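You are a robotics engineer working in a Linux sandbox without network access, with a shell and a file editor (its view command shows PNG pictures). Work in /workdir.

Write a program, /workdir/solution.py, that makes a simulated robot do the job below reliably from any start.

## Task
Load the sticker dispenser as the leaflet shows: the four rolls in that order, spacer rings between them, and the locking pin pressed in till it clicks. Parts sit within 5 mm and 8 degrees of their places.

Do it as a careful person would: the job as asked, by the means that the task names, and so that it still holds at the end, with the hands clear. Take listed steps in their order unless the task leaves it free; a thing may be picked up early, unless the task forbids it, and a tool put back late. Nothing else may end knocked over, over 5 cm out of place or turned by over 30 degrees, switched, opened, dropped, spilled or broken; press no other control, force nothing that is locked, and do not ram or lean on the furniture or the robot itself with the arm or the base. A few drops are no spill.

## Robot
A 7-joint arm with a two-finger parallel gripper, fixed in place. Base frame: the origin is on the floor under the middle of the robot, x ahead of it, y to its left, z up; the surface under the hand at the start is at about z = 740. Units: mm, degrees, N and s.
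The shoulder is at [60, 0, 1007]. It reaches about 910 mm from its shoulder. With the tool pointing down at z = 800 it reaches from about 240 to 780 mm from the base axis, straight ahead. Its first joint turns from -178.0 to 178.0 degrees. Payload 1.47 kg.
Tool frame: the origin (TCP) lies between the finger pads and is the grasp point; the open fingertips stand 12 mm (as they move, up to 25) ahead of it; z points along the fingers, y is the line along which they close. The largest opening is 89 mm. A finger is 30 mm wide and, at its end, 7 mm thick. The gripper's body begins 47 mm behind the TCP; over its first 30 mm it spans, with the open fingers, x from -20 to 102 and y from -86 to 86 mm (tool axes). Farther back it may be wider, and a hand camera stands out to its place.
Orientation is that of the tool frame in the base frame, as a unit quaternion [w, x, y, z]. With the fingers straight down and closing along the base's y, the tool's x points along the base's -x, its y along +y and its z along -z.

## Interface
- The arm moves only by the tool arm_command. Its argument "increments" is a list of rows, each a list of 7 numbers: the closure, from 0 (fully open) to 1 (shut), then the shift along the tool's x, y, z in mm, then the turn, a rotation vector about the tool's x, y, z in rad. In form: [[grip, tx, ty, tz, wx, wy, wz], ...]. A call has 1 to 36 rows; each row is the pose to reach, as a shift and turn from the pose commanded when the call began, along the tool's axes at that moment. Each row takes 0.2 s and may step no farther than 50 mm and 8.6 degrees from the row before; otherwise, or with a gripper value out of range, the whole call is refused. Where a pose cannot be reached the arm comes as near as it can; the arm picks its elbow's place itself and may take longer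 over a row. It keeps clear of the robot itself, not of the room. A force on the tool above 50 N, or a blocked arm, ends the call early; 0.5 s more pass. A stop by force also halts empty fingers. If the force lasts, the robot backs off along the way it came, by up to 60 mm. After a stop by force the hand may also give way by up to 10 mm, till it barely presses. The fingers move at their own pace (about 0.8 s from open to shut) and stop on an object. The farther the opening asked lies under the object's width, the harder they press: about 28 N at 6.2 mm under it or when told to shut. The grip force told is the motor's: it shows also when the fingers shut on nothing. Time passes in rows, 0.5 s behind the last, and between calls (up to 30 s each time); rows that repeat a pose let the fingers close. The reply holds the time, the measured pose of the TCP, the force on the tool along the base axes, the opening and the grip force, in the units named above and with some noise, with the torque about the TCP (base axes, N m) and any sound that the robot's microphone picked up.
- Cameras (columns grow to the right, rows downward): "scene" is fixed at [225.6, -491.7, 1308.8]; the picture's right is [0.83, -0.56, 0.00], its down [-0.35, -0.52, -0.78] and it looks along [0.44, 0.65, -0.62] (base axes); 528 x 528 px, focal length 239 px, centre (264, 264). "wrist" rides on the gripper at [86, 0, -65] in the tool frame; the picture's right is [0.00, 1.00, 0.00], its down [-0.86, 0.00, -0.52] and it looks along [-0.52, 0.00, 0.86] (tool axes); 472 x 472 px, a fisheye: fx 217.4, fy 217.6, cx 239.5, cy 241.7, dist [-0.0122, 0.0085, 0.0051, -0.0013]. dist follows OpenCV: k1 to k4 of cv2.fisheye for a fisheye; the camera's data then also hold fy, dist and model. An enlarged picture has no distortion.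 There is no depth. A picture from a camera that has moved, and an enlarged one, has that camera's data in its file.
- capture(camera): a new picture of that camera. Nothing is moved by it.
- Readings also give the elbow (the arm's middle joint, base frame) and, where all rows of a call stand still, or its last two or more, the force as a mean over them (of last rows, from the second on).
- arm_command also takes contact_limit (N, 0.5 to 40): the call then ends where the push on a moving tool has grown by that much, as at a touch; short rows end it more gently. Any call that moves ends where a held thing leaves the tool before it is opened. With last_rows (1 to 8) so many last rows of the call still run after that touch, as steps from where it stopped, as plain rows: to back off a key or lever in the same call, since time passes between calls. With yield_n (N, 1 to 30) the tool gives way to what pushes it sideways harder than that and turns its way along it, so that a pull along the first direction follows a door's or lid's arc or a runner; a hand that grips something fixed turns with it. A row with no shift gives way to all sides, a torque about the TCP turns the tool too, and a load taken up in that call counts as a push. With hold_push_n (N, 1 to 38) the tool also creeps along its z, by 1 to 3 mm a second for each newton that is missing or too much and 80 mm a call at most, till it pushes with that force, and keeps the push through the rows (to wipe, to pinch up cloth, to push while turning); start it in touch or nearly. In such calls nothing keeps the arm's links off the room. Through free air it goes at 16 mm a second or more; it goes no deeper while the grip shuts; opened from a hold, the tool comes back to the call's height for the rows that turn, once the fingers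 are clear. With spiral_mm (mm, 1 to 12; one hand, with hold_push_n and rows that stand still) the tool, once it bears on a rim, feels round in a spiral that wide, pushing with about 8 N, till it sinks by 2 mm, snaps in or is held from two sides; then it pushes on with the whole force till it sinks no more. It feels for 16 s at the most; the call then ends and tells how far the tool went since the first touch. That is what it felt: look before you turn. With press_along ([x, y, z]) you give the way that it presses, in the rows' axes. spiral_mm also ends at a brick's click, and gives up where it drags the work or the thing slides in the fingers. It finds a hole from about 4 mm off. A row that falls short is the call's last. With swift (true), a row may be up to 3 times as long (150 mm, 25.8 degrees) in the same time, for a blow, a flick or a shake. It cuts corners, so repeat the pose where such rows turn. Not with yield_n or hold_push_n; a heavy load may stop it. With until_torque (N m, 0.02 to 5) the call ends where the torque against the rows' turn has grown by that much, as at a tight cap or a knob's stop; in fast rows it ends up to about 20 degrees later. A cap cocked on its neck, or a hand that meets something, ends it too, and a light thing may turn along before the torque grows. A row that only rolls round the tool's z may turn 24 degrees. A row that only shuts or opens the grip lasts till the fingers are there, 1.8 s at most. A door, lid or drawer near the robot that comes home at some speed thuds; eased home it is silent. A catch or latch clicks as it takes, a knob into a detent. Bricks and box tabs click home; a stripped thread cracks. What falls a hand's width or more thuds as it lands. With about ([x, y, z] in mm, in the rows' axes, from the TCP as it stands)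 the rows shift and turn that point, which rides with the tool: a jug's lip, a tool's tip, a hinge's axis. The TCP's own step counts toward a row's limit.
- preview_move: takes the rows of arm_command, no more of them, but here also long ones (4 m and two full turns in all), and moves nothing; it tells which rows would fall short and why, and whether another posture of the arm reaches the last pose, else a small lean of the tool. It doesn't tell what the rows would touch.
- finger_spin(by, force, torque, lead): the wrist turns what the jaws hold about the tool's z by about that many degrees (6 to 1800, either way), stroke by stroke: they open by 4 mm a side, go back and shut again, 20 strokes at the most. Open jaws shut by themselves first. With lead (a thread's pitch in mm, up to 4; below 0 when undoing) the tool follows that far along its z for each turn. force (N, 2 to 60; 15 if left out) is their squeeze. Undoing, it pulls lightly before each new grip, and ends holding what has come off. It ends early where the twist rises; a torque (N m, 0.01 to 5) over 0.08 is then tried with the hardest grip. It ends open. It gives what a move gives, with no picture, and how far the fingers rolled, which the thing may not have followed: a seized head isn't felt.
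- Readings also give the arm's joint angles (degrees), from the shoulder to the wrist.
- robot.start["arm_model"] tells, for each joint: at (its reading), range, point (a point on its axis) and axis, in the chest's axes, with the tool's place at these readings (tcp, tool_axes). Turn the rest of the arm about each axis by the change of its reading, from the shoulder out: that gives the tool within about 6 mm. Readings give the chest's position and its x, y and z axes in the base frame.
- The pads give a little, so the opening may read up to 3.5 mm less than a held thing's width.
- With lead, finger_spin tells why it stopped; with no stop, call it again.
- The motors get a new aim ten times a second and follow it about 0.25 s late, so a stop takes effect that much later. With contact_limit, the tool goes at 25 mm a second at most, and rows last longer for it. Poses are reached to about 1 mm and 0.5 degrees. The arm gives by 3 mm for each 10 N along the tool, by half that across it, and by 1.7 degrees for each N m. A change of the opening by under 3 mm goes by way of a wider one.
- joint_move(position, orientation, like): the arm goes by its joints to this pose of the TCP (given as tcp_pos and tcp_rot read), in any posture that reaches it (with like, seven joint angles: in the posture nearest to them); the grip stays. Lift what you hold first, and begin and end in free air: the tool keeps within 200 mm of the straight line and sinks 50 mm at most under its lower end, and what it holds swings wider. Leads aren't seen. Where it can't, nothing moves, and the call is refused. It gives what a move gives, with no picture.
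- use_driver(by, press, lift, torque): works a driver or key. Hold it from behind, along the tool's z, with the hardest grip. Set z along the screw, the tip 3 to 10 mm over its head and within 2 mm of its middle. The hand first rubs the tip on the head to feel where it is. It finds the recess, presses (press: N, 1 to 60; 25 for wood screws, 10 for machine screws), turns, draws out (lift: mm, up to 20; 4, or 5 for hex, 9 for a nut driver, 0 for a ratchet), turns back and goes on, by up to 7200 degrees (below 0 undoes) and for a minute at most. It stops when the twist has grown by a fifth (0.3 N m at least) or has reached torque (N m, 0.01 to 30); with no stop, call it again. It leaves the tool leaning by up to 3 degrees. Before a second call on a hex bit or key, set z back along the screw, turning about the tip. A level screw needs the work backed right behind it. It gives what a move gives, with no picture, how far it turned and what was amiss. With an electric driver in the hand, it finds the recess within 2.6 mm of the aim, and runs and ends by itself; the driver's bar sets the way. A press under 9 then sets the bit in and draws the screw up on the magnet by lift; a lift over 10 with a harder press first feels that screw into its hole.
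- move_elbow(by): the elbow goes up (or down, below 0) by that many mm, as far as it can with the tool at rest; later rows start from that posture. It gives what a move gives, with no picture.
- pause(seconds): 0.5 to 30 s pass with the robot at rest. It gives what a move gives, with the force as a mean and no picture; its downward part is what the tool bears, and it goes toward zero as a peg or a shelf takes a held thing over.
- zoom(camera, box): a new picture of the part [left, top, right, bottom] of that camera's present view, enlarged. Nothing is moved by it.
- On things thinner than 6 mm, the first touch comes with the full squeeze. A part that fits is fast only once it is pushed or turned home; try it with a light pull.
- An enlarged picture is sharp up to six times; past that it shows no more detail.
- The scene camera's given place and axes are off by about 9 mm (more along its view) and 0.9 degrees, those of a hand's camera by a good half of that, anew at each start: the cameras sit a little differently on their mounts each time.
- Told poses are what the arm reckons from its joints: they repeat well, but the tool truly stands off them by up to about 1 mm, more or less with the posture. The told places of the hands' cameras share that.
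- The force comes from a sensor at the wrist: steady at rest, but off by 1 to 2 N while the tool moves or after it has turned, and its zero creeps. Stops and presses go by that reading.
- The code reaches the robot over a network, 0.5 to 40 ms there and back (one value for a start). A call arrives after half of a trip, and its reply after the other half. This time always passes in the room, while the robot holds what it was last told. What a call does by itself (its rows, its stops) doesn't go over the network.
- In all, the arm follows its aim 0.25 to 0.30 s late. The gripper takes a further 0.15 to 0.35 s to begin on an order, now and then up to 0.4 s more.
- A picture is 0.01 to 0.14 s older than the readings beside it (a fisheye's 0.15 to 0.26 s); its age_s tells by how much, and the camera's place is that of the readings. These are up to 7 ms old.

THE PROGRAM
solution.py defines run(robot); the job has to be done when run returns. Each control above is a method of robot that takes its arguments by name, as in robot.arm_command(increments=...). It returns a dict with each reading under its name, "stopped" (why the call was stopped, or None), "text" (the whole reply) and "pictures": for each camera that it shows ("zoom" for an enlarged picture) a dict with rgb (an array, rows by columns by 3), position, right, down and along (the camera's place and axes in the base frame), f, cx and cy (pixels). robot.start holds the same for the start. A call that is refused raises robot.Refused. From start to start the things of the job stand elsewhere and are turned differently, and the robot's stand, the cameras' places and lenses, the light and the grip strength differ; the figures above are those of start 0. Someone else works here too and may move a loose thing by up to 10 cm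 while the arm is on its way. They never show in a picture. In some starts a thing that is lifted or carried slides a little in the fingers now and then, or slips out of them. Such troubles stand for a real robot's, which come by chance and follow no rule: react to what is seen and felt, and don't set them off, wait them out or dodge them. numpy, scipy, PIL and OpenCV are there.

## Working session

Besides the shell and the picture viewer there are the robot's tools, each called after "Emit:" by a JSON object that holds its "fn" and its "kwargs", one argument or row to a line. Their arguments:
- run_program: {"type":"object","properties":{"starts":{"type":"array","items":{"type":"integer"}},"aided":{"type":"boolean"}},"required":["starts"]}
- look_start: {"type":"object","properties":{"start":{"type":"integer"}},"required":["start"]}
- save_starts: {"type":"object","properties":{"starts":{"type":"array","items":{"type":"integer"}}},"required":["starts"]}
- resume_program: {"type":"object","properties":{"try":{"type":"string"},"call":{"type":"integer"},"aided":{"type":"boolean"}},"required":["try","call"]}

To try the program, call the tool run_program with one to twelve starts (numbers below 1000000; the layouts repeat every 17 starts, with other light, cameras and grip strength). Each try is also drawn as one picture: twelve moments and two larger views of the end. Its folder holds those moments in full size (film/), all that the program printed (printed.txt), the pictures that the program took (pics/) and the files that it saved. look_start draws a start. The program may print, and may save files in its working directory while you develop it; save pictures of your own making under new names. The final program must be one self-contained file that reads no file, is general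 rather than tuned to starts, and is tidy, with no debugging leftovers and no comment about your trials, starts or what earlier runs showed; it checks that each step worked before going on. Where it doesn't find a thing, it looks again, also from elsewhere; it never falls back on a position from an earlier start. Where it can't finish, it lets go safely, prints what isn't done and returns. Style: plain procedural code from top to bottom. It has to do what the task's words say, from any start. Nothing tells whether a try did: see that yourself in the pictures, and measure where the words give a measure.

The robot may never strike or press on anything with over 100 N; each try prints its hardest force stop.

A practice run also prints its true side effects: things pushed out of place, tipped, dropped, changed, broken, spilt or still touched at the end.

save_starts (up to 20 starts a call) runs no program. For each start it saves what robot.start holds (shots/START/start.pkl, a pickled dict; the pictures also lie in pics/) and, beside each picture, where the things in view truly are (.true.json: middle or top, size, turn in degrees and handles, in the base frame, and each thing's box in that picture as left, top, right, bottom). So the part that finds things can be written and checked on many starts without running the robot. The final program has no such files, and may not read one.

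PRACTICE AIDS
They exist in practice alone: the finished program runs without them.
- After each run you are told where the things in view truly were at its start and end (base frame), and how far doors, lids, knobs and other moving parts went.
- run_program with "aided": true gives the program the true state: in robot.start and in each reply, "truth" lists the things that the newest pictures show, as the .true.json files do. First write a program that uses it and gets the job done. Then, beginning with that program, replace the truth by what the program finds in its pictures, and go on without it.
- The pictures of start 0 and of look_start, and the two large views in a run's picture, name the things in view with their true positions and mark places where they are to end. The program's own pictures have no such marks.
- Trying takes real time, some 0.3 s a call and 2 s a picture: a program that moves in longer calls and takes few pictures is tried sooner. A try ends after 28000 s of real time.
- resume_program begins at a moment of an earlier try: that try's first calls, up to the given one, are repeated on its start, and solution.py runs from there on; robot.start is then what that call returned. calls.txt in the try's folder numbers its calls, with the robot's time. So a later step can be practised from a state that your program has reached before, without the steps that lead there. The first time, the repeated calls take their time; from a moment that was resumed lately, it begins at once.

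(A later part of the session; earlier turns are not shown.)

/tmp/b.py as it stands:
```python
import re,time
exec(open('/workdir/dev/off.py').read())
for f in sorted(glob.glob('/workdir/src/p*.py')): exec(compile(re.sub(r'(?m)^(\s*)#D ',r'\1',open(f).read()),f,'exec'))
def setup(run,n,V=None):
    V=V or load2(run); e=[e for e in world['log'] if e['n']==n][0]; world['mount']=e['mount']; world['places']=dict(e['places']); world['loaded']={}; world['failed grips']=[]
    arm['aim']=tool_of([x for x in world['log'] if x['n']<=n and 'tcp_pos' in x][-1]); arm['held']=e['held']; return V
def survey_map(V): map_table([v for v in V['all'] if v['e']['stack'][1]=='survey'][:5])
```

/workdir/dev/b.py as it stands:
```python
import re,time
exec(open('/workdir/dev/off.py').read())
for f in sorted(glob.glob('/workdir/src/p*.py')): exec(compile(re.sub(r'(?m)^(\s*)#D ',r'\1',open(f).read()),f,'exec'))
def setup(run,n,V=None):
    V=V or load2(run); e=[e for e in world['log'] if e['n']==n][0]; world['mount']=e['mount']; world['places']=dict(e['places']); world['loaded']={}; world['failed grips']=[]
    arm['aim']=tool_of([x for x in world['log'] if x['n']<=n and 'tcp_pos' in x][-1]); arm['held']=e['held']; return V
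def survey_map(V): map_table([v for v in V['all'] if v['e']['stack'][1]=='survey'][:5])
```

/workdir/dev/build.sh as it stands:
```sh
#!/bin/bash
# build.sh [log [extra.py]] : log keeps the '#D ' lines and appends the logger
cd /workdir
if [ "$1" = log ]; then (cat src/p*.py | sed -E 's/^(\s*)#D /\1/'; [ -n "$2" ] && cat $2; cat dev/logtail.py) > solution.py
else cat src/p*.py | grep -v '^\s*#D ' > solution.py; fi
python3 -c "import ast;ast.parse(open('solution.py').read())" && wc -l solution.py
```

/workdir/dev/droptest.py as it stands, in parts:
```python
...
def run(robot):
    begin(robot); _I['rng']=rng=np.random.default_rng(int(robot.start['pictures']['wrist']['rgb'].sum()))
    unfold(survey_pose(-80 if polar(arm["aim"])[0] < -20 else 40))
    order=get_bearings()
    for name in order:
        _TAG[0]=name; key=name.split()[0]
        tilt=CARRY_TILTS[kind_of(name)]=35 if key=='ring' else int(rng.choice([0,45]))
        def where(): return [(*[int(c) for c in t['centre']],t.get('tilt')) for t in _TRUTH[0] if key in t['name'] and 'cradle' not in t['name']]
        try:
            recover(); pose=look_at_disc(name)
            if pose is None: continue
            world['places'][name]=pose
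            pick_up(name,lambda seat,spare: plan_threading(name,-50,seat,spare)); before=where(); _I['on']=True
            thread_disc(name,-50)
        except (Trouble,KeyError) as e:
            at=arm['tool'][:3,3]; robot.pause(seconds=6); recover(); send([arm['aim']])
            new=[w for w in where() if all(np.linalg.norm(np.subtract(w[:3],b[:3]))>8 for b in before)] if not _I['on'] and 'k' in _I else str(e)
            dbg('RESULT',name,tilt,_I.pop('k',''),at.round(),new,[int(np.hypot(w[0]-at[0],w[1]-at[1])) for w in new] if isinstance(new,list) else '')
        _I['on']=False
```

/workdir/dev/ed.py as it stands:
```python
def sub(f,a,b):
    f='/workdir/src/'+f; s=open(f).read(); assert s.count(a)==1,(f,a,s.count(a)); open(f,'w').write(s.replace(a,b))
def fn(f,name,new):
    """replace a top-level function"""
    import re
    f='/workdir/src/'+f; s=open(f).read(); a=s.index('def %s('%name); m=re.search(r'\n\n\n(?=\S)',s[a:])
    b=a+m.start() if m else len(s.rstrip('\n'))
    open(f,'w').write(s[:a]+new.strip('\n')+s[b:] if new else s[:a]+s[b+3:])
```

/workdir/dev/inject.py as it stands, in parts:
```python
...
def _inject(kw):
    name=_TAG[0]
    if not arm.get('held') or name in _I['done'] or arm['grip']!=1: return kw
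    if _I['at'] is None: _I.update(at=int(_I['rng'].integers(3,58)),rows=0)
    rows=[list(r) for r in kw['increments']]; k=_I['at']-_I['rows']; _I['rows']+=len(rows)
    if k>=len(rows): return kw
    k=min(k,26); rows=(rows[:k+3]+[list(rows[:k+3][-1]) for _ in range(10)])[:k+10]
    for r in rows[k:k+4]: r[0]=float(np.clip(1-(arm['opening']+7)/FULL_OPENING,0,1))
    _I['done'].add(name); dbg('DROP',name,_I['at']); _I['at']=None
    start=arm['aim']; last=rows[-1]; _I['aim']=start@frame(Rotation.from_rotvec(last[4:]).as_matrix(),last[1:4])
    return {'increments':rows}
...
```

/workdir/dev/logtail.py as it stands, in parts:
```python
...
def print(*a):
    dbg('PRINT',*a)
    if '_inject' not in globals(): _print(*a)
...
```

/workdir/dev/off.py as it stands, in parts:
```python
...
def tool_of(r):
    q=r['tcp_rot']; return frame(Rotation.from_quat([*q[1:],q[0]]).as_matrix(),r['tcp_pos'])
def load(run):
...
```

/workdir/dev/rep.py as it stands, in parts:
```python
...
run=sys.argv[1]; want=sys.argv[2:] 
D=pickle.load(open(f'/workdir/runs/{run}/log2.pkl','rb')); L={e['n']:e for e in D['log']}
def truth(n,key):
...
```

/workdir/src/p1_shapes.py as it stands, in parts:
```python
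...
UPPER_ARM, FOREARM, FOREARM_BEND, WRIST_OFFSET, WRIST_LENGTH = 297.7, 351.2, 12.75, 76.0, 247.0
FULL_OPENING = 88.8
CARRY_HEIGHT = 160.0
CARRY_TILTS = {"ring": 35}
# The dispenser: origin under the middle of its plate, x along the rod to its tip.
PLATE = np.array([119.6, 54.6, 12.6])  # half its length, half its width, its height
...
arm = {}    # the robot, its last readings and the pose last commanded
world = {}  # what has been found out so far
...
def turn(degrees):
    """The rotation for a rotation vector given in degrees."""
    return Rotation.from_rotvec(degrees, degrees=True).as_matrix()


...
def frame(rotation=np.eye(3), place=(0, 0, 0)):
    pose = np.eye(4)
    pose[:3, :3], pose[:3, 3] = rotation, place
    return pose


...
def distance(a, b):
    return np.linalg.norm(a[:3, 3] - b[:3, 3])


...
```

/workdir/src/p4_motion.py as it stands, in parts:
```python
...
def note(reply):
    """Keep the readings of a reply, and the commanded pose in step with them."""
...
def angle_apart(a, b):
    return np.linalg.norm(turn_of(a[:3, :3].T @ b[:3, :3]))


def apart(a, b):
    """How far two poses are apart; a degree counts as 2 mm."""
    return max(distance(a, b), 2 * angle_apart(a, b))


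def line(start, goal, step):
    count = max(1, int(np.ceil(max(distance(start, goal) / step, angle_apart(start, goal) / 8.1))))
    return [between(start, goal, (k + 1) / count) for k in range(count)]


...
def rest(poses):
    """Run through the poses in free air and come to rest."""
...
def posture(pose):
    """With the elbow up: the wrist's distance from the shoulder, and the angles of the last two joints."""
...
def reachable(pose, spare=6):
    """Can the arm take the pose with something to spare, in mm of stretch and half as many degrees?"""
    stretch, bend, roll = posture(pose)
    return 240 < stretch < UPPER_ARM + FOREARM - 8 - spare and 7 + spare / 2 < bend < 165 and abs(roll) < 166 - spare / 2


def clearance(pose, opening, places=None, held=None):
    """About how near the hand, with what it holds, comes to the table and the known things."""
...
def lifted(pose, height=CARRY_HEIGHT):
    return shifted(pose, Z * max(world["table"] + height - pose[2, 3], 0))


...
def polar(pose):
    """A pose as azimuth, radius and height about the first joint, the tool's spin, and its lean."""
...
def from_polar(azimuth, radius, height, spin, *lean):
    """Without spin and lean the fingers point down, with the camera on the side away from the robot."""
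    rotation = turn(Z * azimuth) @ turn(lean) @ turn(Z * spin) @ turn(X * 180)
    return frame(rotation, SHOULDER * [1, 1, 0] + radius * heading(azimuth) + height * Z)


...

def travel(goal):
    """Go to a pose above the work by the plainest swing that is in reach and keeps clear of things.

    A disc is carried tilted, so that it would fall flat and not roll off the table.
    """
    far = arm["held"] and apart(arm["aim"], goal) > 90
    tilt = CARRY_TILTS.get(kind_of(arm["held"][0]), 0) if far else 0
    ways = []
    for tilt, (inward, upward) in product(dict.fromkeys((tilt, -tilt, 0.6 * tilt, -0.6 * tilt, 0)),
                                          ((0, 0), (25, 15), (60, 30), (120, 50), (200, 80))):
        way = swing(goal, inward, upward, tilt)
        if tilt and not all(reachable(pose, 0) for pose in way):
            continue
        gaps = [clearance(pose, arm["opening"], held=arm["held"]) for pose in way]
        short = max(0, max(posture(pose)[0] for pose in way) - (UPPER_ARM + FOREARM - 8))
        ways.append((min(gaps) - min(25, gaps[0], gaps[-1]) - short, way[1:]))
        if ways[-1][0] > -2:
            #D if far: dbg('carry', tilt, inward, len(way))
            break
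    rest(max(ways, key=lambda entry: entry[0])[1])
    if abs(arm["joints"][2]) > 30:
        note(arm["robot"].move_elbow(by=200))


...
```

```bash
cd /workdir; cat > /tmp/e.py <<'EOF'
exec(open('/workdir/dev/ed.py').read())
fn('p4_motion.py','swing','''
def swing(goal, radius, rise, tilt):
    """Poses that lead up to carrying height and round to the goal, on the way raised, tilted and, if given, at a radius."""
    first, last = polar(lifted(arm["aim"])), polar(goal)
    for end in first, last:
        end[1:3] = radius or end[1], end[2] + rise
    dense = [from_polar(*(first + (last - first) * s)) @ frame(turn(Y * tilt)) for s in np.linspace(0, 1, 200)]
    way = [arm["aim"]]
    for pose, following in zip(dense, dense[1:] + [goal]):
        if distance(way[-1], following) > 30 or angle_apart(way[-1], following) > 8:
            way += line(way[-1], pose, 30)
    return way + line(way[-1], goal, 30)


def plan_travel(goal):
    """The plainest swing to the goal that is in reach and keeps clear of things, or failing that the best.

    A disc is carried tilted, so that it would fall flat and not roll off the table.
    """
    ends = np.array([polar(arm["aim"])[1], polar(goal)[1]])
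    radii = [None] + sorted(range(380, 700, 50), key=lambda radius: np.sum((ends - radius) ** 2))
    carrying = arm["held"] and arm["held"][0] != "pin" and apart(arm["aim"], goal) > 90
    tilted = list(product(radii, (0, 35), (CARRY_TILT, -CARRY_TILT))) if carrying else []
    ways = []
    for radius, rise, tilt in tilted + list(product(radii, (0, 35), (0,))):
        way = swing(goal, radius, rise, tilt)
        if (tilt or radius) and not all(reachable(pose, 0) for pose in way[1:-1]):
            continue
        gaps = [clearance(pose, arm["opening"], held=arm["held"]) for pose in way]
        short = max(0, max(posture(pose)[0] for pose in way) - (UPPER_ARM + FOREARM - 8))
        ways.append((min(gaps) - min(25, gaps[0], gaps[-1]) - short, way[1:]))
        if ways[-1][0] > -2:
            #D if carrying or radius or rise: dbg('carry', tilt, radius, rise, len(way))
            break
    return max(ways, key=lambda entry: entry[0])[1]
''')
fn('p4_motion.py','travel','''
def travel(goal):
    rest(plan_travel(goal))
    if abs(arm["joints"][2]) > 30:
        note(arm["robot"].move_elbow(by=200))
''')
sub('p1_shapes.py','''CARRY_HEIGHT = 160.0
CARRY_TILTS = {"ring": 35}
''','''CARRY_HEIGHT, CARRY_TILT = 160.0, 38.0
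''')
EOF
python3 /tmp/e.py && cat > /tmp/c.py <<'EOF'
exec(open('/tmp/b.py').read())
import collections
out=[]
def dbg(*a): out.append(a)
for run in sorted(glob.glob('/workdir/runs/019*')+glob.glob('/workdir/runs/017_start4[59]')+glob.glob('/workdir/runs/017_start52')+glob.glob('/workdir/runs/018_start5[78]')):
    D=pickle.load(open(run+'/log2.pkl','rb')); L=[e for e in D['log'] if 'tcp_pos' in e]; res=[]; t=time.time()
    for i,e in enumerate(L):
        if e['stack'][1:4]==['rest','move','pick_up'] and e['held'] and e['held'][0]!='pin':
            j=i+1
            while j<len(L) and L[j]['stack'][1:4]==['rest','travel','thread_disc']: j+=1
            if j==i+1 or L[j-1]['stopped']: continue
            world.update(places=e['places'],table=740.); arm.update(aim=tool_of(L[i-1]),held=e['held'],opening=55); out.clear()
            way=plan_travel(tool_of(L[j-1]))
            tl=[abs(np.degrees(np.arcsin((p@e['held'][1])[2,0]))) for p in way]
            res.append('%s/%s/%s:%d,%d'%(*(out[0][1:4] if out else 'xxx'),len(way),sum(x<28 for x in tl)))
    print(run[-2:],' '.join(res).replace('None','-').replace('.0',''),'%.1f'%(time.time()-t))
EOF
python3 /tmp/c.py
```

```text
45  0.0
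49  0.0
52  0.0
57 38/-/0:29,7 38/-/0:24,7 38/-/0:20,7 x/x/x:4,4 38/-/0:29,7 x/x/x:3,3 38/-/0:22,7 x/x/x:4,4 38/630/0:29,7 x/x/x:4,4 38/-/0:24,7 38/-/0:35,7 38/-/0:29,7 x/x/x:4,4 2.1
58 38/-/35:26,7 38/-/0:39,7 38/-/0:21,7 x/x/x:4,4 -38/-/0:29,7 x/x/x:3,3 38/-/0:23,7 -38/-/0:33,14 38/-/0:29,7 38/-/0:18,7 0/-/0:26,26 38/-/0:29,7 x/x/x:4,4 6.7
42 38/-/0:22,7 38/-/0:18,7 38/-/0:18,7 38/-/0:19,7 38/680/0:24,7 38/-/0:20,7 38/-/0:20,7 1.0
43 -38/580/35:25,8 -38/530/0:44,7 -38/630/0:21,7 -38/530/0:45,8 38/630/0:27,7 2.8
46 38/-/0:24,7 38/-/35:22,7 38/-/0:20,7 38/-/0:22,7 38/-/0:27,7 38/-/0:28,7 38/-/0:22,7 1.2
48 38/530/35:31,9 -38/580/0:20,7 38/530/0:40,8 -38/580/0:20,7 38/580/0:30,9 -38/530/35:47,22 38/530/0:40,8 5.1
56 38/680/35:30,7 38/-/0:18,7 38/-/0:30,7 38/-/0:20,7 38/-/0:30,7 38/-/0:22,7 38/-/0:30,7 1.5
61 38/-/0:39,7 38/-/0:33,7 38/-/0:39,7 38/-/0:33,7 38/-/0:39,7 38/-/0:33,7 38/-/0:39,7 1.7
62 38/-/0:24,7 38/-/0:22,7 38/-/0:21,7 38/-/0:22,7 38/-/0:26,7 38/-/0:50,7 -38/-/0:22,7 1.2
63 38/-/0:24,7 38/-/35:22,7 38/-/0:20,7 38/-/35:22,7 38/-/0:27,7 38/-/0:22,7 38/-/0:22,7 1.2
```

```bash
cd /workdir && sed -i 's/if ways\[-1\]\[0\] > -2:/if ways[-1][0] > -1:/' src/p4_motion.py && sed -i 's/integers(3,58)/integers(9,44)/' dev/inject.py && dev/build.sh log dev/inject.py
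```

```text
1754 solution.py
```

Emit:
{"fn": "run_program", "kwargs": {
  "starts": [43,59,61,65,66,67],
  "aided": true
}}

```text
start 43: the program ran to its end; ended at 2532 s after 972 calls; force stops 0; side effects: none; picture: runs/021_start43/film.png
truly, at the start (base frame, mm): sticker dispenser middle [464.0, -415.0, 794.0], turned -20.0 degrees; blue sticker roll middle [174.0, -681.0, 775.0], turned 128.0 degrees; spacer ring middle [680.0, -266.0, 777.0], turned -46.0 degrees; red sticker roll middle [268.0, -607.0, 775.0], turned 128.0 degrees; spacer ring middle [640.0, -304.0, 777.0], turned -46.0 degrees; yellow sticker roll middle [127.0, -719.0, 775.0], turned 128.0 degrees; spacer ring middle [600.0, -342.0, 777.0], turned -46.0 degrees; green sticker roll middle [221.0, -644.0, 775.0], turned 128.0 degrees; locking pin middle [71.0, -778.0, 771.0], turned -109.0 degrees; roll cradle middle [182.0, -675.0, 759.0], turned -142.0 degrees
truly, at the end (base frame, mm): sticker dispenser middle [464.0, -415.0, 794.0], turned -20.0 degrees; blue sticker roll middle [380.0, -383.0, 814.0], turned 70.0 degrees; spacer ring middle [432.0, -403.0, 814.0], turned 70.0 degrees; red sticker roll middle [414.0, -396.0, 814.0], turned -110.0 degrees; spacer ring middle [397.0, -390.0, 814.0], turned -110.0 degrees; yellow sticker roll middle [449.0, -409.0, 814.0], turned -110.0 degrees; spacer ring middle [414.0, -387.0, 759.0], turned 149.0 degrees; green sticker roll middle [473.0, -418.0, 814.0], turned 70.0 degrees; locking pin middle [503.0, -429.0, 831.0], turned -102.0 degrees; spacer cradle middle [640.0, -304.0, 747.0], turned -136.0 degrees; leaflet middle [650.0, -654.0, 873.0], turned -122.0 degrees
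blue 55, ring 1 143, red 114, ring 2 93, yellow 78, ring 3 LOST, green 65, pin 280

start 59: the program ran to its end; ended at 2249 s after 857 calls; force stops 0; side effects: sd blue on the floor; sd spacer0 on the floor; sd red on the floor; picture: runs/021_start59/film.png
truly, at the start (base frame, mm): sticker dispenser middle [678.0, 203.0, 794.0], turned 27.0 degrees; blue sticker roll middle [747.0, -103.0, 775.0], turned 169.0 degrees; spacer ring middle [624.0, 480.0, 777.0], turned -26.0 degrees; red sticker roll middle [770.0, 14.0, 775.0], turned 169.0 degrees; spacer ring middle [600.0, 430.0, 777.0], turned -26.0 degrees; yellow sticker roll middle [736.0, -162.0, 775.0], turned 169.0 degrees; spacer ring middle [576.0, 381.0, 777.0], turned -26.0 degrees; green sticker roll middle [759.0, -44.0, 775.0], turned 169.0 degrees; locking pin middle [724.0, -218.0, 782.0], turned -101.0 degrees; spacer cradle middle [600.0, 430.0, 747.0], turned -116.0 degrees
truly, at the end (base frame, mm): sticker dispenser middle [678.0, 203.0, 794.0], turned 27.0 degrees; spacer ring middle [592.0, 160.0, 814.0], turned -63.0 degrees; yellow sticker roll middle [619.0, 174.0, 814.0], turned -63.0 degrees; spacer ring middle [603.0, 166.0, 814.0], turned 117.0 degrees; green sticker roll middle [642.0, 185.0, 814.0], turned 117.0 degrees; locking pin middle [715.0, 222.0, 831.0], turned 70.0 degrees; leaflet middle [970.0, 125.0, 873.0], turned -101.0 degrees; spacer cradle middle [600.0, 430.0, 747.0], turned -116.0 degrees; roll cradle middle [749.0, -93.0, 759.0], turned -101.0 degrees
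blue LOST, ring 1 66, red LOST, ring 2 90, yellow 96, ring 3 LOST, green 137, pin 82

start 61: the program ran to its end; ended at 4340 s after 1989 calls; force stops 0; side effects: sd yellow on the floor; picture: runs/021_start61/film.png
truly, at the start (base frame, mm): sticker dispenser middle [407.0, -355.0, 794.0], turned -108.0 degrees; blue sticker roll middle [219.0, -606.0, 775.0], turned 123.0 degrees; spacer ring middle [682.0, -218.0, 777.0], turned -13.0 degrees; red sticker roll middle [319.0, -541.0, 775.0], turned 123.0 degrees; spacer ring middle [670.0, -271.0, 777.0], turned -13.0 degrees; yellow sticker roll middle [168.0, -639.0, 775.0], turned 123.0 degrees; spacer ring middle [657.0, -325.0, 777.0], turned -13.0 degrees; green sticker roll middle [269.0, -573.0, 775.0], turned 123.0 degrees; locking pin middle [149.0, -672.0, 758.0], turned -167.0 degrees; spacer cradle middle [670.0, -271.0, 747.0], turned -103.0 degrees
truly, at the end (base frame, mm): sticker dispenser middle [407.0, -342.0, 794.0], turned -110.0 degrees; blue sticker roll middle [437.0, -258.0, 814.0], turned -20.0 degrees; spacer ring middle [418.0, -311.0, 814.0], turned -19.0 degrees; red sticker roll middle [424.0, -293.0, 814.0], turned -23.0 degrees; spacer ring middle [414.0, -322.0, 814.0], turned 164.0 degrees; spacer ring middle [431.0, -275.0, 814.0], turned -20.0 degrees; green sticker roll middle [408.0, -339.0, 814.0], turned 161.0 degrees; locking pin middle [393.0, -382.0, 831.0], turned 174.0 degrees; leaflet middle [529.0, -666.0, 873.0], turned -142.0 degrees; roll cradle middle [215.0, -599.0, 759.0], turned -136.0 degrees; spacer cradle middle [670.0, -272.0, 747.0], turned -103.0 degrees
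blue 125, ring 1 LOST, red 201, ring 2 138, yellow LOST, ring 3 111, green LOST, pin 114

start 65: the program ran to its end; ended at 1649 s after 717 calls; force stops 0; side effects: sd green on the floor; picture: runs/021_start65/film.png
truly, at the start (base frame, mm): sticker dispenser middle [441.0, -497.0, 794.0], turned -79.0 degrees; blue sticker roll middle [152.0, -672.0, 775.0], turned 144.0 degrees; spacer ring middle [688.0, -321.0, 777.0], turned -62.0 degrees; red sticker roll middle [223.0, -576.0, 775.0], turned 144.0 degrees; spacer ring middle [640.0, -347.0, 777.0], turned -62.0 degrees; yellow sticker roll middle [117.0, -721.0, 775.0], turned 144.0 degrees; spacer ring middle [591.0, -373.0, 777.0], turned -62.0 degrees; green sticker roll middle [188.0, -624.0, 775.0], turned 144.0 degrees; locking pin middle [105.0, -768.0, 782.0], turned -108.0 degrees; spacer cradle middle [640.0, -347.0, 747.0], turned -152.0 degrees
truly, at the end (base frame, mm): sticker dispenser middle [441.0, -497.0, 794.0], turned -79.0 degrees; blue sticker roll middle [424.0, -409.0, 814.0], turned -169.0 degrees; spacer ring middle [441.0, -500.0, 814.0], turned -169.0 degrees; red sticker roll middle [431.0, -446.0, 814.0], turned 11.0 degrees; spacer ring middle [434.0, -464.0, 814.0], turned -169.0 degrees; yellow sticker roll middle [438.0, -482.0, 814.0], turned 11.0 degrees; spacer ring middle [427.0, -428.0, 814.0], turned 11.0 degrees; green sticker roll middle [-1166.0, -869.0, 27.0], turned -157.0 degrees; locking pin middle [448.0, -538.0, 831.0], turned -127.0 degrees; leaflet middle [600.0, -725.0, 873.0], turned -126.0 degrees; spacer cradle middle [639.0, -346.0, 747.0], turned -152.0 degrees; roll cradle middle [158.0, -664.0, 759.0], turned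 -126.0 degrees
blue 93, ring 1 82, red 91, ring 2 67, yellow 129, ring 3 74, green LOST, pin 41

start 66: the program ran to its end; ended at 1527 s after 708 calls; force stops 0; side effects: none; picture: runs/021_start66/film.png
truly, at the start (base frame, mm): sticker dispenser middle [628.0, 51.0, 794.0], turned 18.0 degrees; blue sticker roll middle [609.0, -221.0, 775.0], turned -174.0 degrees; spacer ring middle [612.0, 413.0, 777.0], turned -34.0 degrees; red sticker roll middle [597.0, -101.0, 775.0], turned -174.0 degrees; spacer ring middle [581.0, 368.0, 777.0], turned -34.0 degrees; yellow sticker roll middle [615.0, -280.0, 775.0], turned -174.0 degrees; spacer ring middle [550.0, 322.0, 777.0], turned -34.0 degrees; green sticker roll middle [603.0, -161.0, 775.0], turned -174.0 degrees; locking pin middle [603.0, -362.0, 752.0], turned -145.0 degrees
truly, at the end (base frame, mm): sticker dispenser middle [628.0, 51.0, 794.0], turned 18.0 degrees; blue sticker roll middle [543.0, 22.0, 814.0], turned 108.0 degrees; spacer ring middle [631.0, 52.0, 814.0], turned -72.0 degrees; red sticker roll middle [578.0, 34.0, 814.0], turned 108.0 degrees; spacer ring middle [595.0, 40.0, 814.0], turned -72.0 degrees; yellow sticker roll middle [613.0, 46.0, 814.0], turned 108.0 degrees; spacer ring middle [560.0, 28.0, 814.0], turned 108.0 degrees; green sticker roll middle [649.0, 58.0, 814.0], turned 109.0 degrees; locking pin middle [667.0, 64.0, 831.0], turned -159.0 degrees; leaflet middle [931.0, 138.0, 873.0], turned -101.0 degrees; roll cradle middle [608.0, -210.0, 759.0], turned -84.0 degrees; spacer cradle middle [580.0, 368.0, 747.0], turned -124.0 degrees
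blue 56, ring 1 77, red 118, ring 2 121, yellow 34, ring 3 98, green 80, pin 95

start 67: the program ran to its end; ended at 4606 s after 1365 calls; force stops 0; side effects: sd yellow on the floor; picture: runs/021_start67/film.png
truly, at the start (base frame, mm): sticker dispenser middle [568.0, -407.0, 794.0], turned -174.0 degrees; blue sticker roll middle [253.0, -546.0, 775.0], turned 146.0 degrees; spacer ring middle [721.0, -134.0, 777.0], turned -62.0 degrees; red sticker roll middle [320.0, -446.0, 775.0], turned 146.0 degrees; spacer ring middle [672.0, -160.0, 777.0], turned -62.0 degrees; yellow sticker roll middle [219.0, -595.0, 775.0], turned 146.0 degrees; spacer ring middle [624.0, -186.0, 777.0], turned -62.0 degrees; green sticker roll middle [286.0, -496.0, 775.0], turned 146.0 degrees; locking pin middle [187.0, -642.0, 782.0], turned -124.0 degrees; roll cradle middle [258.0, -537.0, 759.0], turned -124.0 degrees
truly, at the end (base frame, mm): sticker dispenser middle [578.0, -409.0, 794.0], turned -175.0 degrees; blue sticker roll middle [659.0, -719.0, 766.0], turned 152.0 degrees; spacer ring middle [565.0, -275.0, 746.0], turned -101.0 degrees; red sticker roll middle [655.0, -402.0, 814.0], turned -85.0 degrees; spacer ring middle [637.0, -404.0, 814.0], turned -85.0 degrees; spacer ring middle [674.0, -401.0, 814.0], turned -85.0 degrees; green sticker roll middle [617.0, -406.0, 814.0], turned -85.0 degrees; locking pin middle [536.0, -412.0, 831.0], turned 135.0 degrees; leaflet middle [801.0, -544.0, 873.0], turned -128.0 degrees; spacer cradle middle [673.0, -162.0, 747.0], turned -152.0 degrees; roll cradle middle [258.0, -537.0, 759.0], turned -124.0 degrees
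blue LOST, ring 1 LOST, red 88, ring 2 LOST, yellow LOST, ring 3 LOST, green LOST, pin 93
```

```bash
cd /workdir; cat > dev/rep.py <<'EOF'
import sys,re,pickle,numpy as np
run=sys.argv[1]; want=sys.argv[2:] 
D=pickle.load(open(f'/workdir/runs/{run}/log2.pkl','rb')); L={e['n']:e for e in D['log']}
def truth(n,key):
    y=[]
    for k in range(n,n+14):
        e=L.get(k)
        y=[(*[int(c) for c in t['centre']],t.get('tilt')) for t in (e and e.get('truth') or []) if key in t['name'] and 'cradle' not in t['name']]
        if y and (key!='ring' or len(y)==3): break
    return [t for t in y if not (key=='ring' and (t[2] in (776,777,813,814) and t[3]==90))]
last=None; out=[]
for l in open(f'/workdir/runs/{run}/mylog.txt'):
    m=re.match(r'\[(\d+)\] (.*)',l.rstrip())
    if not m: continue
    n,t=int(m[1]),m[2]; tag=L.get(n+1,L.get(n,{})).get('tag','') if not t.startswith(('END','LOST')) else L[n]['tag']
    if want and tag not in want: continue
    t=re.sub(r'(\d\.\d\d)\d+',r'\1',re.sub(r'\s+',' ',t)); key=(tag or 'ring').split()[0]
    if t.startswith('DROP'): out.append(f"\n{n} {t[:11]} {L[n+1]['stack'][2:4]} {[int(c) for c in L[n+1]['tcp_pos']]}")
    elif t.startswith('grip'):
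        m=re.match(r'grip .*? (\d+) \[(.*?)\] \[(.*?)\] \S+ (\d+) (\S+) (\d+) (\S+) \[(.*)\]',t); a=[float(x) for x in m[2].split()]
        out.append(f"{n} grip#{m[1]}(a{np.degrees(np.arctan2(a[2],a[0])):.0f} y{a[1]:.1f} lean{float(m[7]):.0f}{'' if m[8].split()==['0.','0.','55.'] else ' exit'})")
    elif t.startswith(('PRINT','LOST')):
        t=re.sub(r"the part '.*?'",'it',t.replace('PRINT Trying again: ','!')).replace(' has slipped out of the fingers',' slipped')
        if 'slipped' in t: t+=f"@{L[n]['stack'][3]}->{truth(n+1,key)}"
        out.append(f'{n} {t[:130]}')
    elif t.startswith('arm_command set_opening<let_go<lay_down') and 'w 88' in t: out.append(f'{n} laid{truth(n,key)}')
    elif t.startswith('END'): out.append(t)
res=[]
for o in out:
    k=o.split(' ',1)[1]
    if res and res[-1][0].split(' ',1)[1]==k: res[-1][1]+=1
    else: res.append([o,1])
print('; '.join(o+(f' x{c}' if c>1 else '') for o,c in res))
EOF
for s in 43 59 65; do echo "=== $s"; python3 dev/rep.py 021_start$s; done
```

```text
=== 43
31 grip#21(a180 y0.0 lean1); 
40 DROP blue 3 ['travel', 'thread_disc'] [544, -445, 920]; 41 !it slipped@thread_disc->[(536, -461, 780, 90)]; 58 grip#22(a180 y0.0 lean1); END blue; 86 grip#21(a180 y0.0 lean0); 
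95 DROP ring 1 ['travel', 'thread_disc'] [466, -340, 914]; 96 !it slipped@thread_disc->[(414, -387, 759, 0)]; 123 !there is no way to grip it x4; 199 grip#21(a180 y0.0 lean0); END ring 1; 230 grip#22(a180 y0.0 lean0); 
239 DROP red 31 ['travel', 'thread_disc'] [544, -445, 920]; 240 !it slipped@thread_disc->[(601, -464, 759, 15)]; 256 grip#132(a55 y0.0 lean23); 272 laid[(474, -205, 767, 90)]; 276 grip#21(a180 y0.0 lean1); 294 !it is not lined up with the rod; 302 laid[(475, -205, 766, 90)]; 312 grip#21(a180 y0.0 lean1); END red; 357 grip#21(a180 y0.0 lean0); 
366 DROP ring 2 ['travel', 'thread_disc'] [521, -262, 906]; 367 !it slipped@thread_disc->[(603, -273, 754, 163), (414, -387, 759, 0)]; 385 grip#5(a145 y0.0 lean42); 401 laid[(451, -198, 769, 90), (414, -387, 759, 0)]; 405 grip#21(a180 y0.0 lean0); END ring 2; 436 grip#8(a-6 y0.0 lean8); 
445 DROP yellow ['travel', 'thread_disc'] [125, -662, 875]; 446 !it slipped@thread_disc->[(159, -634, 761, 19)]; 467 grip#132(a55 y0.0 lean20); 483 laid[(136, -469, 767, 90)]; 487 grip#21(a180 y0.0 lean0); END yellow; 623 LOST it is not to be found; END ring 3; 629 grip#21(a180 y0.0 lean1); 
641 DROP green  ['move', 'thread_disc'] [545, -444, 865]; 642 !it slipped@thread_disc->[(537, -450, 780, 90)]; 666 grip#0(a0 y0.0 lean1); END green; 710 grip#6(a120 y0.0 lean29); 
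719 DROP pin 30 ['travel', 'start_pin'] [499, -427, 931]; 720 !it slipped@start_pin->[(501, -457, 760, 82)]; 754 grip#210(a-20 y0.0 lean15 exit); 763 !the fingers did not close well on it; 798 grip#226(a-160 y0.0 lean19); 809 !it slipped@lay_down->[(526, -452, 760, 82)]; 842 grip#37(a20 y0.0 lean15); 852 !it slipped@start_pin->[(512, -461, 760, 82)]; 884 grip#323(a0 y0.7 lean4 exit); 896 !something holds back it; 905 !there is no way to grip it; 937 grip#51(a0 y0.0 lean7 exit); END pin
=== 59
31 grip#11(a12 y0.0 lean13); 
40 DROP blue 1 ['travel', 'thread_disc'] [759, -44, 903]; 41 !it slipped@thread_disc->[(1178, -799, 27, 90)]; 108 LOST it is not to be found; END blue; 114 grip#9(a12 y0.0 lean12); 
123 DROP ring 1 ['travel', 'thread_disc'] [755, 243, 919]; 124 !it slipped@thread_disc->[(745, 233, 782, 110)]; 146 grip#9(a12 y0.0 lean12); END ring 1; 179 grip#11(a12 y0.0 lean14); 
188 DROP red 15 ['travel', 'thread_disc'] [772, 76, 905]; 189 !it slipped@thread_disc->[(764, -5, 766, 180)]; 207 grip#62(a-95 y0.0 lean5); 224 laid[(570, -38, 752, 180)]; 229 grip#87(a-35 y0.0 lean55); 245 laid[(570, -36, 766, 90)]; 250 grip#10(a12 y0.0 lean12); 260 !it slipped@thread_disc->[(1208, -466, 27, 90)]; 327 LOST it is not to be found; END red; 332 grip#5(a145 y0.0 lean55 exit); 
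344 DROP ring 2 ['travel', 'lay_down'] [708, 272, 886]; 345 !it slipped@lay_down->[(663, 358, 746, 0)]; 364 grip#5(a145 y0.0 lean55); 380 laid[(529, -15, 769, 90)]; 384 grip#9(a12 y0.0 lean11); END ring 2; 422 grip#11(a12 y0.0 lean14); 
434 DROP yellow ['move', 'thread_disc'] [754, 242, 875]; 435 !it slipped@thread_disc->[(809, 260, 759, 16)]; 463 grip#132(a55 y0.0 lean28); 482 laid[(565, -28, 766, 90)]; 486 grip#10(a12 y0.0 lean12); END yellow; 519 grip#12(a18 y0.0 lean18); 
528 DROP ring 3 ['travel', 'thread_disc'] [628, 489, 934]; 529 !it slipped@thread_disc->[(137, 2537, 30, 100)]; 634 LOST it is not to be found; END ring 3; 639 grip#11(a12 y0.0 lean15); 
649 DROP green  ['travel', 'thread_disc'] [762, -19, 903]; 650 !it slipped@thread_disc->[(758, -71, 766, 180)]; 667 grip#48(a-125 y0.0 lean35); 685 laid[(576, -48, 767, 90)]; 689 grip#10(a12 y0.0 lean11); 706 !it is not lined up with the rod; 715 laid[(567, -30, 767, 90)]; 725 grip#10(a12 y0.0 lean12); 744 laid[(565, -30, 767, 90)]; 748 grip#10(a12 y0.0 lean12); END green; 793 grip#2(a100 y0.0 lean8); 
802 DROP pin 16 ['travel', 'start_pin'] [754, -43, 912]; 803 !it slipped@start_pin->[(615, -214, 747, 82)]; 823 grip#12(a42 y0.0 lean35); END pin
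=== 65
25 PRINT Looking again: the looks at the dispenser do not agree; 59 grip#0(a0 y0.0 lean0); 
68 DROP blue 3 ['travel', 'thread_disc'] [345, -445, 919]; 69 !it slipped@thread_disc->[(295, -429, 752, 180)]; 92 grip#87(a-35 y0.0 lean55); 110 laid[(449, -227, 767, 90)]; 116 grip#0(a0 y0.0 lean0); END blue; 150 grip#27(a174 y0.0 lean6); 
165 DROP ring 1 ['feel', 'thread_disc'] [455, -579, 842]; 166 !it slipped@thread_disc->[(459, -570, 782, 90)]; 199 grip#1(a0 y0.0 lean0); END ring 1; 232 grip#29(a174 y0.0 lean3); 
242 DROP red 43 ['travel', 'thread_disc'] [320, -461, 914]; 243 !it slipped@thread_disc->[(340, -448, 752, 180)]; 266 grip#48(a-125 y0.0 lean36); 284 laid[(448, -227, 767, 90)]; 290 grip#0(a0 y0.0 lean0); END red; 323 grip#27(a174 y0.0 lean6); 
333 DROP ring 2 ['travel', 'thread_disc'] [415, -519, 919]; 334 !it slipped@thread_disc->[(365, -554, 769, 90)]; 357 grip#28(a174 y0.0 lean9); END ring 2; 402 grip#2(a0 y0.0 lean12); 
412 DROP yellow ['travel', 'thread_disc'] [456, -580, 920]; 413 !it slipped@thread_disc->[(188, -716, 766, 90)]; 432 grip#28(a174 y0.0 lean9); 444 !it slipped@thread_disc->[(453, -572, 765, 180)]; 463 grip#87(a-35 y0.0 lean55 exit); 481 laid[(444, -225, 767, 90)]; 485 grip#0(a0 y0.0 lean0); END yellow; 517 grip#29(a174 y0.0 lean8); 
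529 DROP ring 3 ['move', 'thread_disc'] [455, -579, 875]; 530 !it slipped@thread_disc->[(463, -570, 782, 90)]; 564 grip#3(a6 y0.0 lean6); END ring 3; 592 grip#29(a174 y0.0 lean4); 
602 DROP green  ['travel', 'thread_disc'] [174, -538, 887]; 603 !it slipped@thread_disc->[(-1044, -816, 27, 90)]; 672 LOST it is not to be found; END green; 692 grip#4(a110 y0.0 lean17); 
704 DROP pin 31 ['move', 'start_pin'] [445, -534, 908]; 705 !it slipped@start_pin->[(447, -538, 850, 2)]; END pin
```

```bash
cd /workdir; for s in 61 67 66; do echo "=== $s"; python3 dev/rep.py 021_start$s; done; tail -qn1 runs/021*/mylog.txt; ls -ld --time-style=+%T runs/021* runs/020_start66 runs/019*| awk '{print $6,$7}'
```

```text
=== 61
32 grip#21(a180 y0.0 lean1); 
41 DROP blue 2 ['travel', 'thread_disc'] [276, -562, 905]; 42 !it slipped@thread_disc->[(263, -441, 752, 180)]; 62 grip#129(a-35 y0.0 lean55); 104 !it does not go on the rod; 113 laid[(97, -467, 767, 90)]; 126 grip#21(a180 y0.0 lean1); END blue; 157 grip#21(a180 y0.0 lean0); 
166 DROP ring 1 ['travel', 'thread_disc'] [496, -405, 911]; 167 !it slipped@thread_disc->[(389, -378, 759, 180)]; 190 grip#131(a-35 y0.0 lean55 exit); 216 !it cannot be gripped on the rod x13; 240 LOST it is not on the rod; END ring 1; 245 grip#21(a180 y0.0 lean2); 
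254 DROP red 18 ['travel', 'thread_disc'] [310, -466, 903]; 255 !it slipped@thread_disc->[(291, -488, 757, 170)]; 274 grip#129(a-35 y0.0 lean47); 337 !it does not go on the rod; 346 laid[(158, -391, 767, 90)]; 360 grip#21(a180 y0.0 lean1); 371 !it slipped@thread_disc->[(355, -476, 759, 16)]; 390 grip#132(a55 y0.0 lean29); 406 laid[(175, -410, 767, 90)]; 410 grip#21(a180 y0.0 lean1); END red; 447 grip#21(a180 y0.0 lean0); 
456 DROP ring 2 ['travel', 'thread_disc'] [379, -422, 920]; 457 !it slipped@thread_disc->[(380, -547, 754, 18)]; 478 !a move ended early (the arm fell short); 548 grip#21(a180 y0.0 lean0); END ring 2; 584 grip#21(a180 y0.0 lean0); 
593 DROP yellow ['travel', 'thread_disc'] [285, -549, 909]; 594 !it slipped@thread_disc->[(204, -812, 27, 90)]; 613 !a move ended early (the arm fell short); 692 LOST it is not to be found; END yellow; 723 grip#151(a100 y0.0 lean7 exit); 
733 DROP ring 3 ['feel', '<genexpr>'] [395, -551, 822]; 734 !it slipped@<genexpr>->[(375, -553, 755, 18)]; 754 grip#151(a100 y0.0 lean2); 770 laid[(168, -411, 746, 0)]; 774 grip#131(a-35 y0.0 lean55); END ring 3; 808 grip#23(a180 y0.0 lean2); 
817 DROP green  ['travel', 'thread_disc'] [320, -516, 907]; 818 !it slipped@thread_disc->[(290, -478, 767, 90)]; 838 grip#0(a0 y0.0 lean1); 868 grip#21(a180 y0.0 lean0) x17; 1193 grip#21(a180 y0.0 lean0 exit) x9; 1372 grip#21(a180 y0.0 lean0); 1394 grip#21(a180 y0.0 lean0 exit) x16; 1717 grip#21(a180 y0.0 lean0) x8; 1871 LOST it is not on the rod; END green; 1891 grip#363(a0 y-0.7 lean4); 1900 !it slipped@<genexpr>->[(153, -689, 758, 92)]; 1923 grip#123(a0 y0.0 lean7); 
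1932 DROP pin 27 ['travel', 'lay_down'] [69, -612, 899]; 1933 !it slipped@lay_down->[(81, -614, 747, 82)]; 1954 grip#11(a42 y0.0 lean34); END pin
=== 67
31 grip#21(a180 y0.0 lean1); 
40 DROP blue 1 ['travel', 'thread_disc'] [300, -526, 903]; 41 !it slipped@thread_disc->[(659, -719, 766, 90)]; 103 !there is no way to grip it x8; 640 LOST it is not to be found; END blue; 645 grip#21(a180 y0.0 lean0); 
657 DROP ring 1 ['move', 'thread_disc'] [482, -415, 864]; 658 !it slipped@thread_disc->[(494, -404, 782, 90)]; 683 grip#21(a180 y0.0 lean0); 707 !it cannot be gripped on the rod x13; 731 LOST it is not on the rod; END ring 1; 736 grip#22(a180 y0.0 lean0); 
745 DROP red 27 ['travel', 'thread_disc'] [458, -423, 916]; 746 !it slipped@thread_disc->[(366, -529, 752, 180)]; 768 grip#129(a-35 y0.0 lean55); 791 grip#21(a180 y0.0 lean0); END red; 824 grip#21(a180 y0.0 lean0); 
833 DROP ring 2 ['travel', 'thread_disc'] [664, -165, 899]; 834 !it slipped@thread_disc->[(492, -362, 759, 0)]; 856 !there is no way to grip it x3; 896 grip#131(a-35 y0.0 lean55); 920 !it cannot be gripped on the rod x10; 938 LOST it is not on the rod; END ring 2; 944 grip#22(a180 y0.0 lean1); 
953 DROP yellow ['travel', 'thread_disc'] [408, -490, 913]; 954 !it slipped@thread_disc->[(374, -487, 752, 0)]; 974 grip#146(a85 y0.0 lean5); 990 laid[(450, -221, 752, 0)]; 994 grip#3(a145 y0.0 lean55); 1004 !it slipped@lay_down->[(511, 139, 29, 129)]; 1081 LOST it is not to be found; END yellow; 1086 grip#21(a180 y0.0 lean0); 
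1098 DROP ring 3 ['move', 'thread_disc'] [484, -416, 864]; 1099 !it slipped@thread_disc->[(491, -385, 782, 90)]; 1104 !it cannot be gripped on the rod x13; 1128 LOST it is not on the rod; END ring 3; 1133 grip#22(a180 y0.0 lean1); 
1142 DROP green  ['travel', 'thread_disc'] [485, -417, 920]; 1143 !it slipped@thread_disc->[(443, -438, 762, 24)]; 1165 !a move ended early (the arm fell short); 1183 grip#132(a55 y0.0 lean13); 1200 laid[(404, -249, 767, 90)]; 1206 grip#21(a180 y0.0 lean1); 1246 !it cannot be gripped on the rod x12; 1268 LOST it is not on the rod; END green; 1288 grip#0(a90 y0.0 lean0); 
1298 DROP pin 24 ['travel', 'start_pin'] [513, -440, 929]; 1299 !it slipped@start_pin->[(498, -486, 755, 66)]; 1318 grip#11(a42 y0.0 lean18); END pin
=== 66
30 grip#0(a0 y0.0 lean1); 
38 DROP blue 9 ['feel', '<genexpr>'] [608, -216, 830]; 39 !it slipped@<genexpr>->[(608, -223, 775, 90)]; 58 grip#28(a174 y0.0 lean5); END blue; 86 grip#0(a0 y0.0 lean0); 
95 DROP ring 1 ['travel', 'thread_disc'] [698, 112, 917]; 96 !it slipped@thread_disc->[(551, 120, 746, 0)]; 112 grip#5(a145 y0.0 lean55); 128 laid[(448, 227, 769, 90)]; 132 grip#0(a0 y0.0 lean0); END ring 1; 164 grip#28(a174 y0.0 lean5); 
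177 DROP red 39 ['feel', 'thread_disc'] [709, 77, 851]; 178 !it slipped@thread_disc->[(629, 319, 767, 90)]; 201 grip#211(a0 y1.0 lean1); 236 !it does not go on the rod; 243 laid[(468, 192, 767, 90)]; 253 grip#0(a0 y0.0 lean1); END red; 283 grip#0(a0 y0.0 lean1); 
292 DROP ring 2 ['travel', 'thread_disc'] [704, 109, 918]; 293 !it slipped@thread_disc->[(582, 215, 746, 180)]; 309 grip#5(a145 y0.0 lean55); 325 laid[(448, 164, 769, 90)]; 329 grip#0(a0 y0.0 lean0); 346 !it is not lined up with the rod; 355 laid[(455, 168, 769, 90)]; 370 grip#0(a0 y0.0 lean0); END ring 2; 404 grip#28(a174 y0.0 lean5); 
414 DROP yellow ['travel', 'thread_disc'] [598, -269, 878]; 415 !a move ended early (the arm fell short); END yellow; 438 grip#3(a6 y0.0 lean6); 
448 DROP ring 3 ['travel', 'thread_disc'] [705, 148, 916]; 449 !it slipped@thread_disc->[(606, 133, 746, 0)]; 477 grip#5(a145 y0.0 lean55); 495 laid[(455, 191, 769, 90)]; 501 grip#27(a174 y0.0 lean6); END ring 3; 535 grip#1(a0 y0.0 lean2); 
545 DROP green  ['travel', 'thread_disc'] [709, 79, 919]; 546 !it slipped@thread_disc->[(678, 96, 765, 180)]; 563 grip#87(a-35 y0.0 lean55 exit); 582 laid[(463, 188, 767, 90)]; 586 grip#0(a0 y0.0 lean1); END green; 629 grip#399(a145 y-0.7 lean9); 
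639 DROP pin 16 ['travel', 'lay_down'] [549, -360, 899]; 640 !it slipped@lay_down->[(416, -370, 747, 82)]; 662 grip#12(a42 y0.0 lean34); END pin
cpu 2515.1
cpu 818.4
cpu 9316.9
cpu 416.6
cpu 358.8
cpu 12217.5
09:40:28 runs/019_start42
09:49:13 runs/019_start43
09:44:14 runs/019_start46
09:40:36 runs/019_start48
09:40:08 runs/019_start56
09:41:11 runs/019_start61
09:41:02 runs/019_start62
09:40:28 runs/019_start63
10:28:43 runs/020_start66
12:38:49 runs/021_start43
11:42:20 runs/021_start59
14:57:13 runs/021_start61
11:14:38 runs/021_start65
11:12:25 runs/021_start66
15:31:17 runs/021_start67
```

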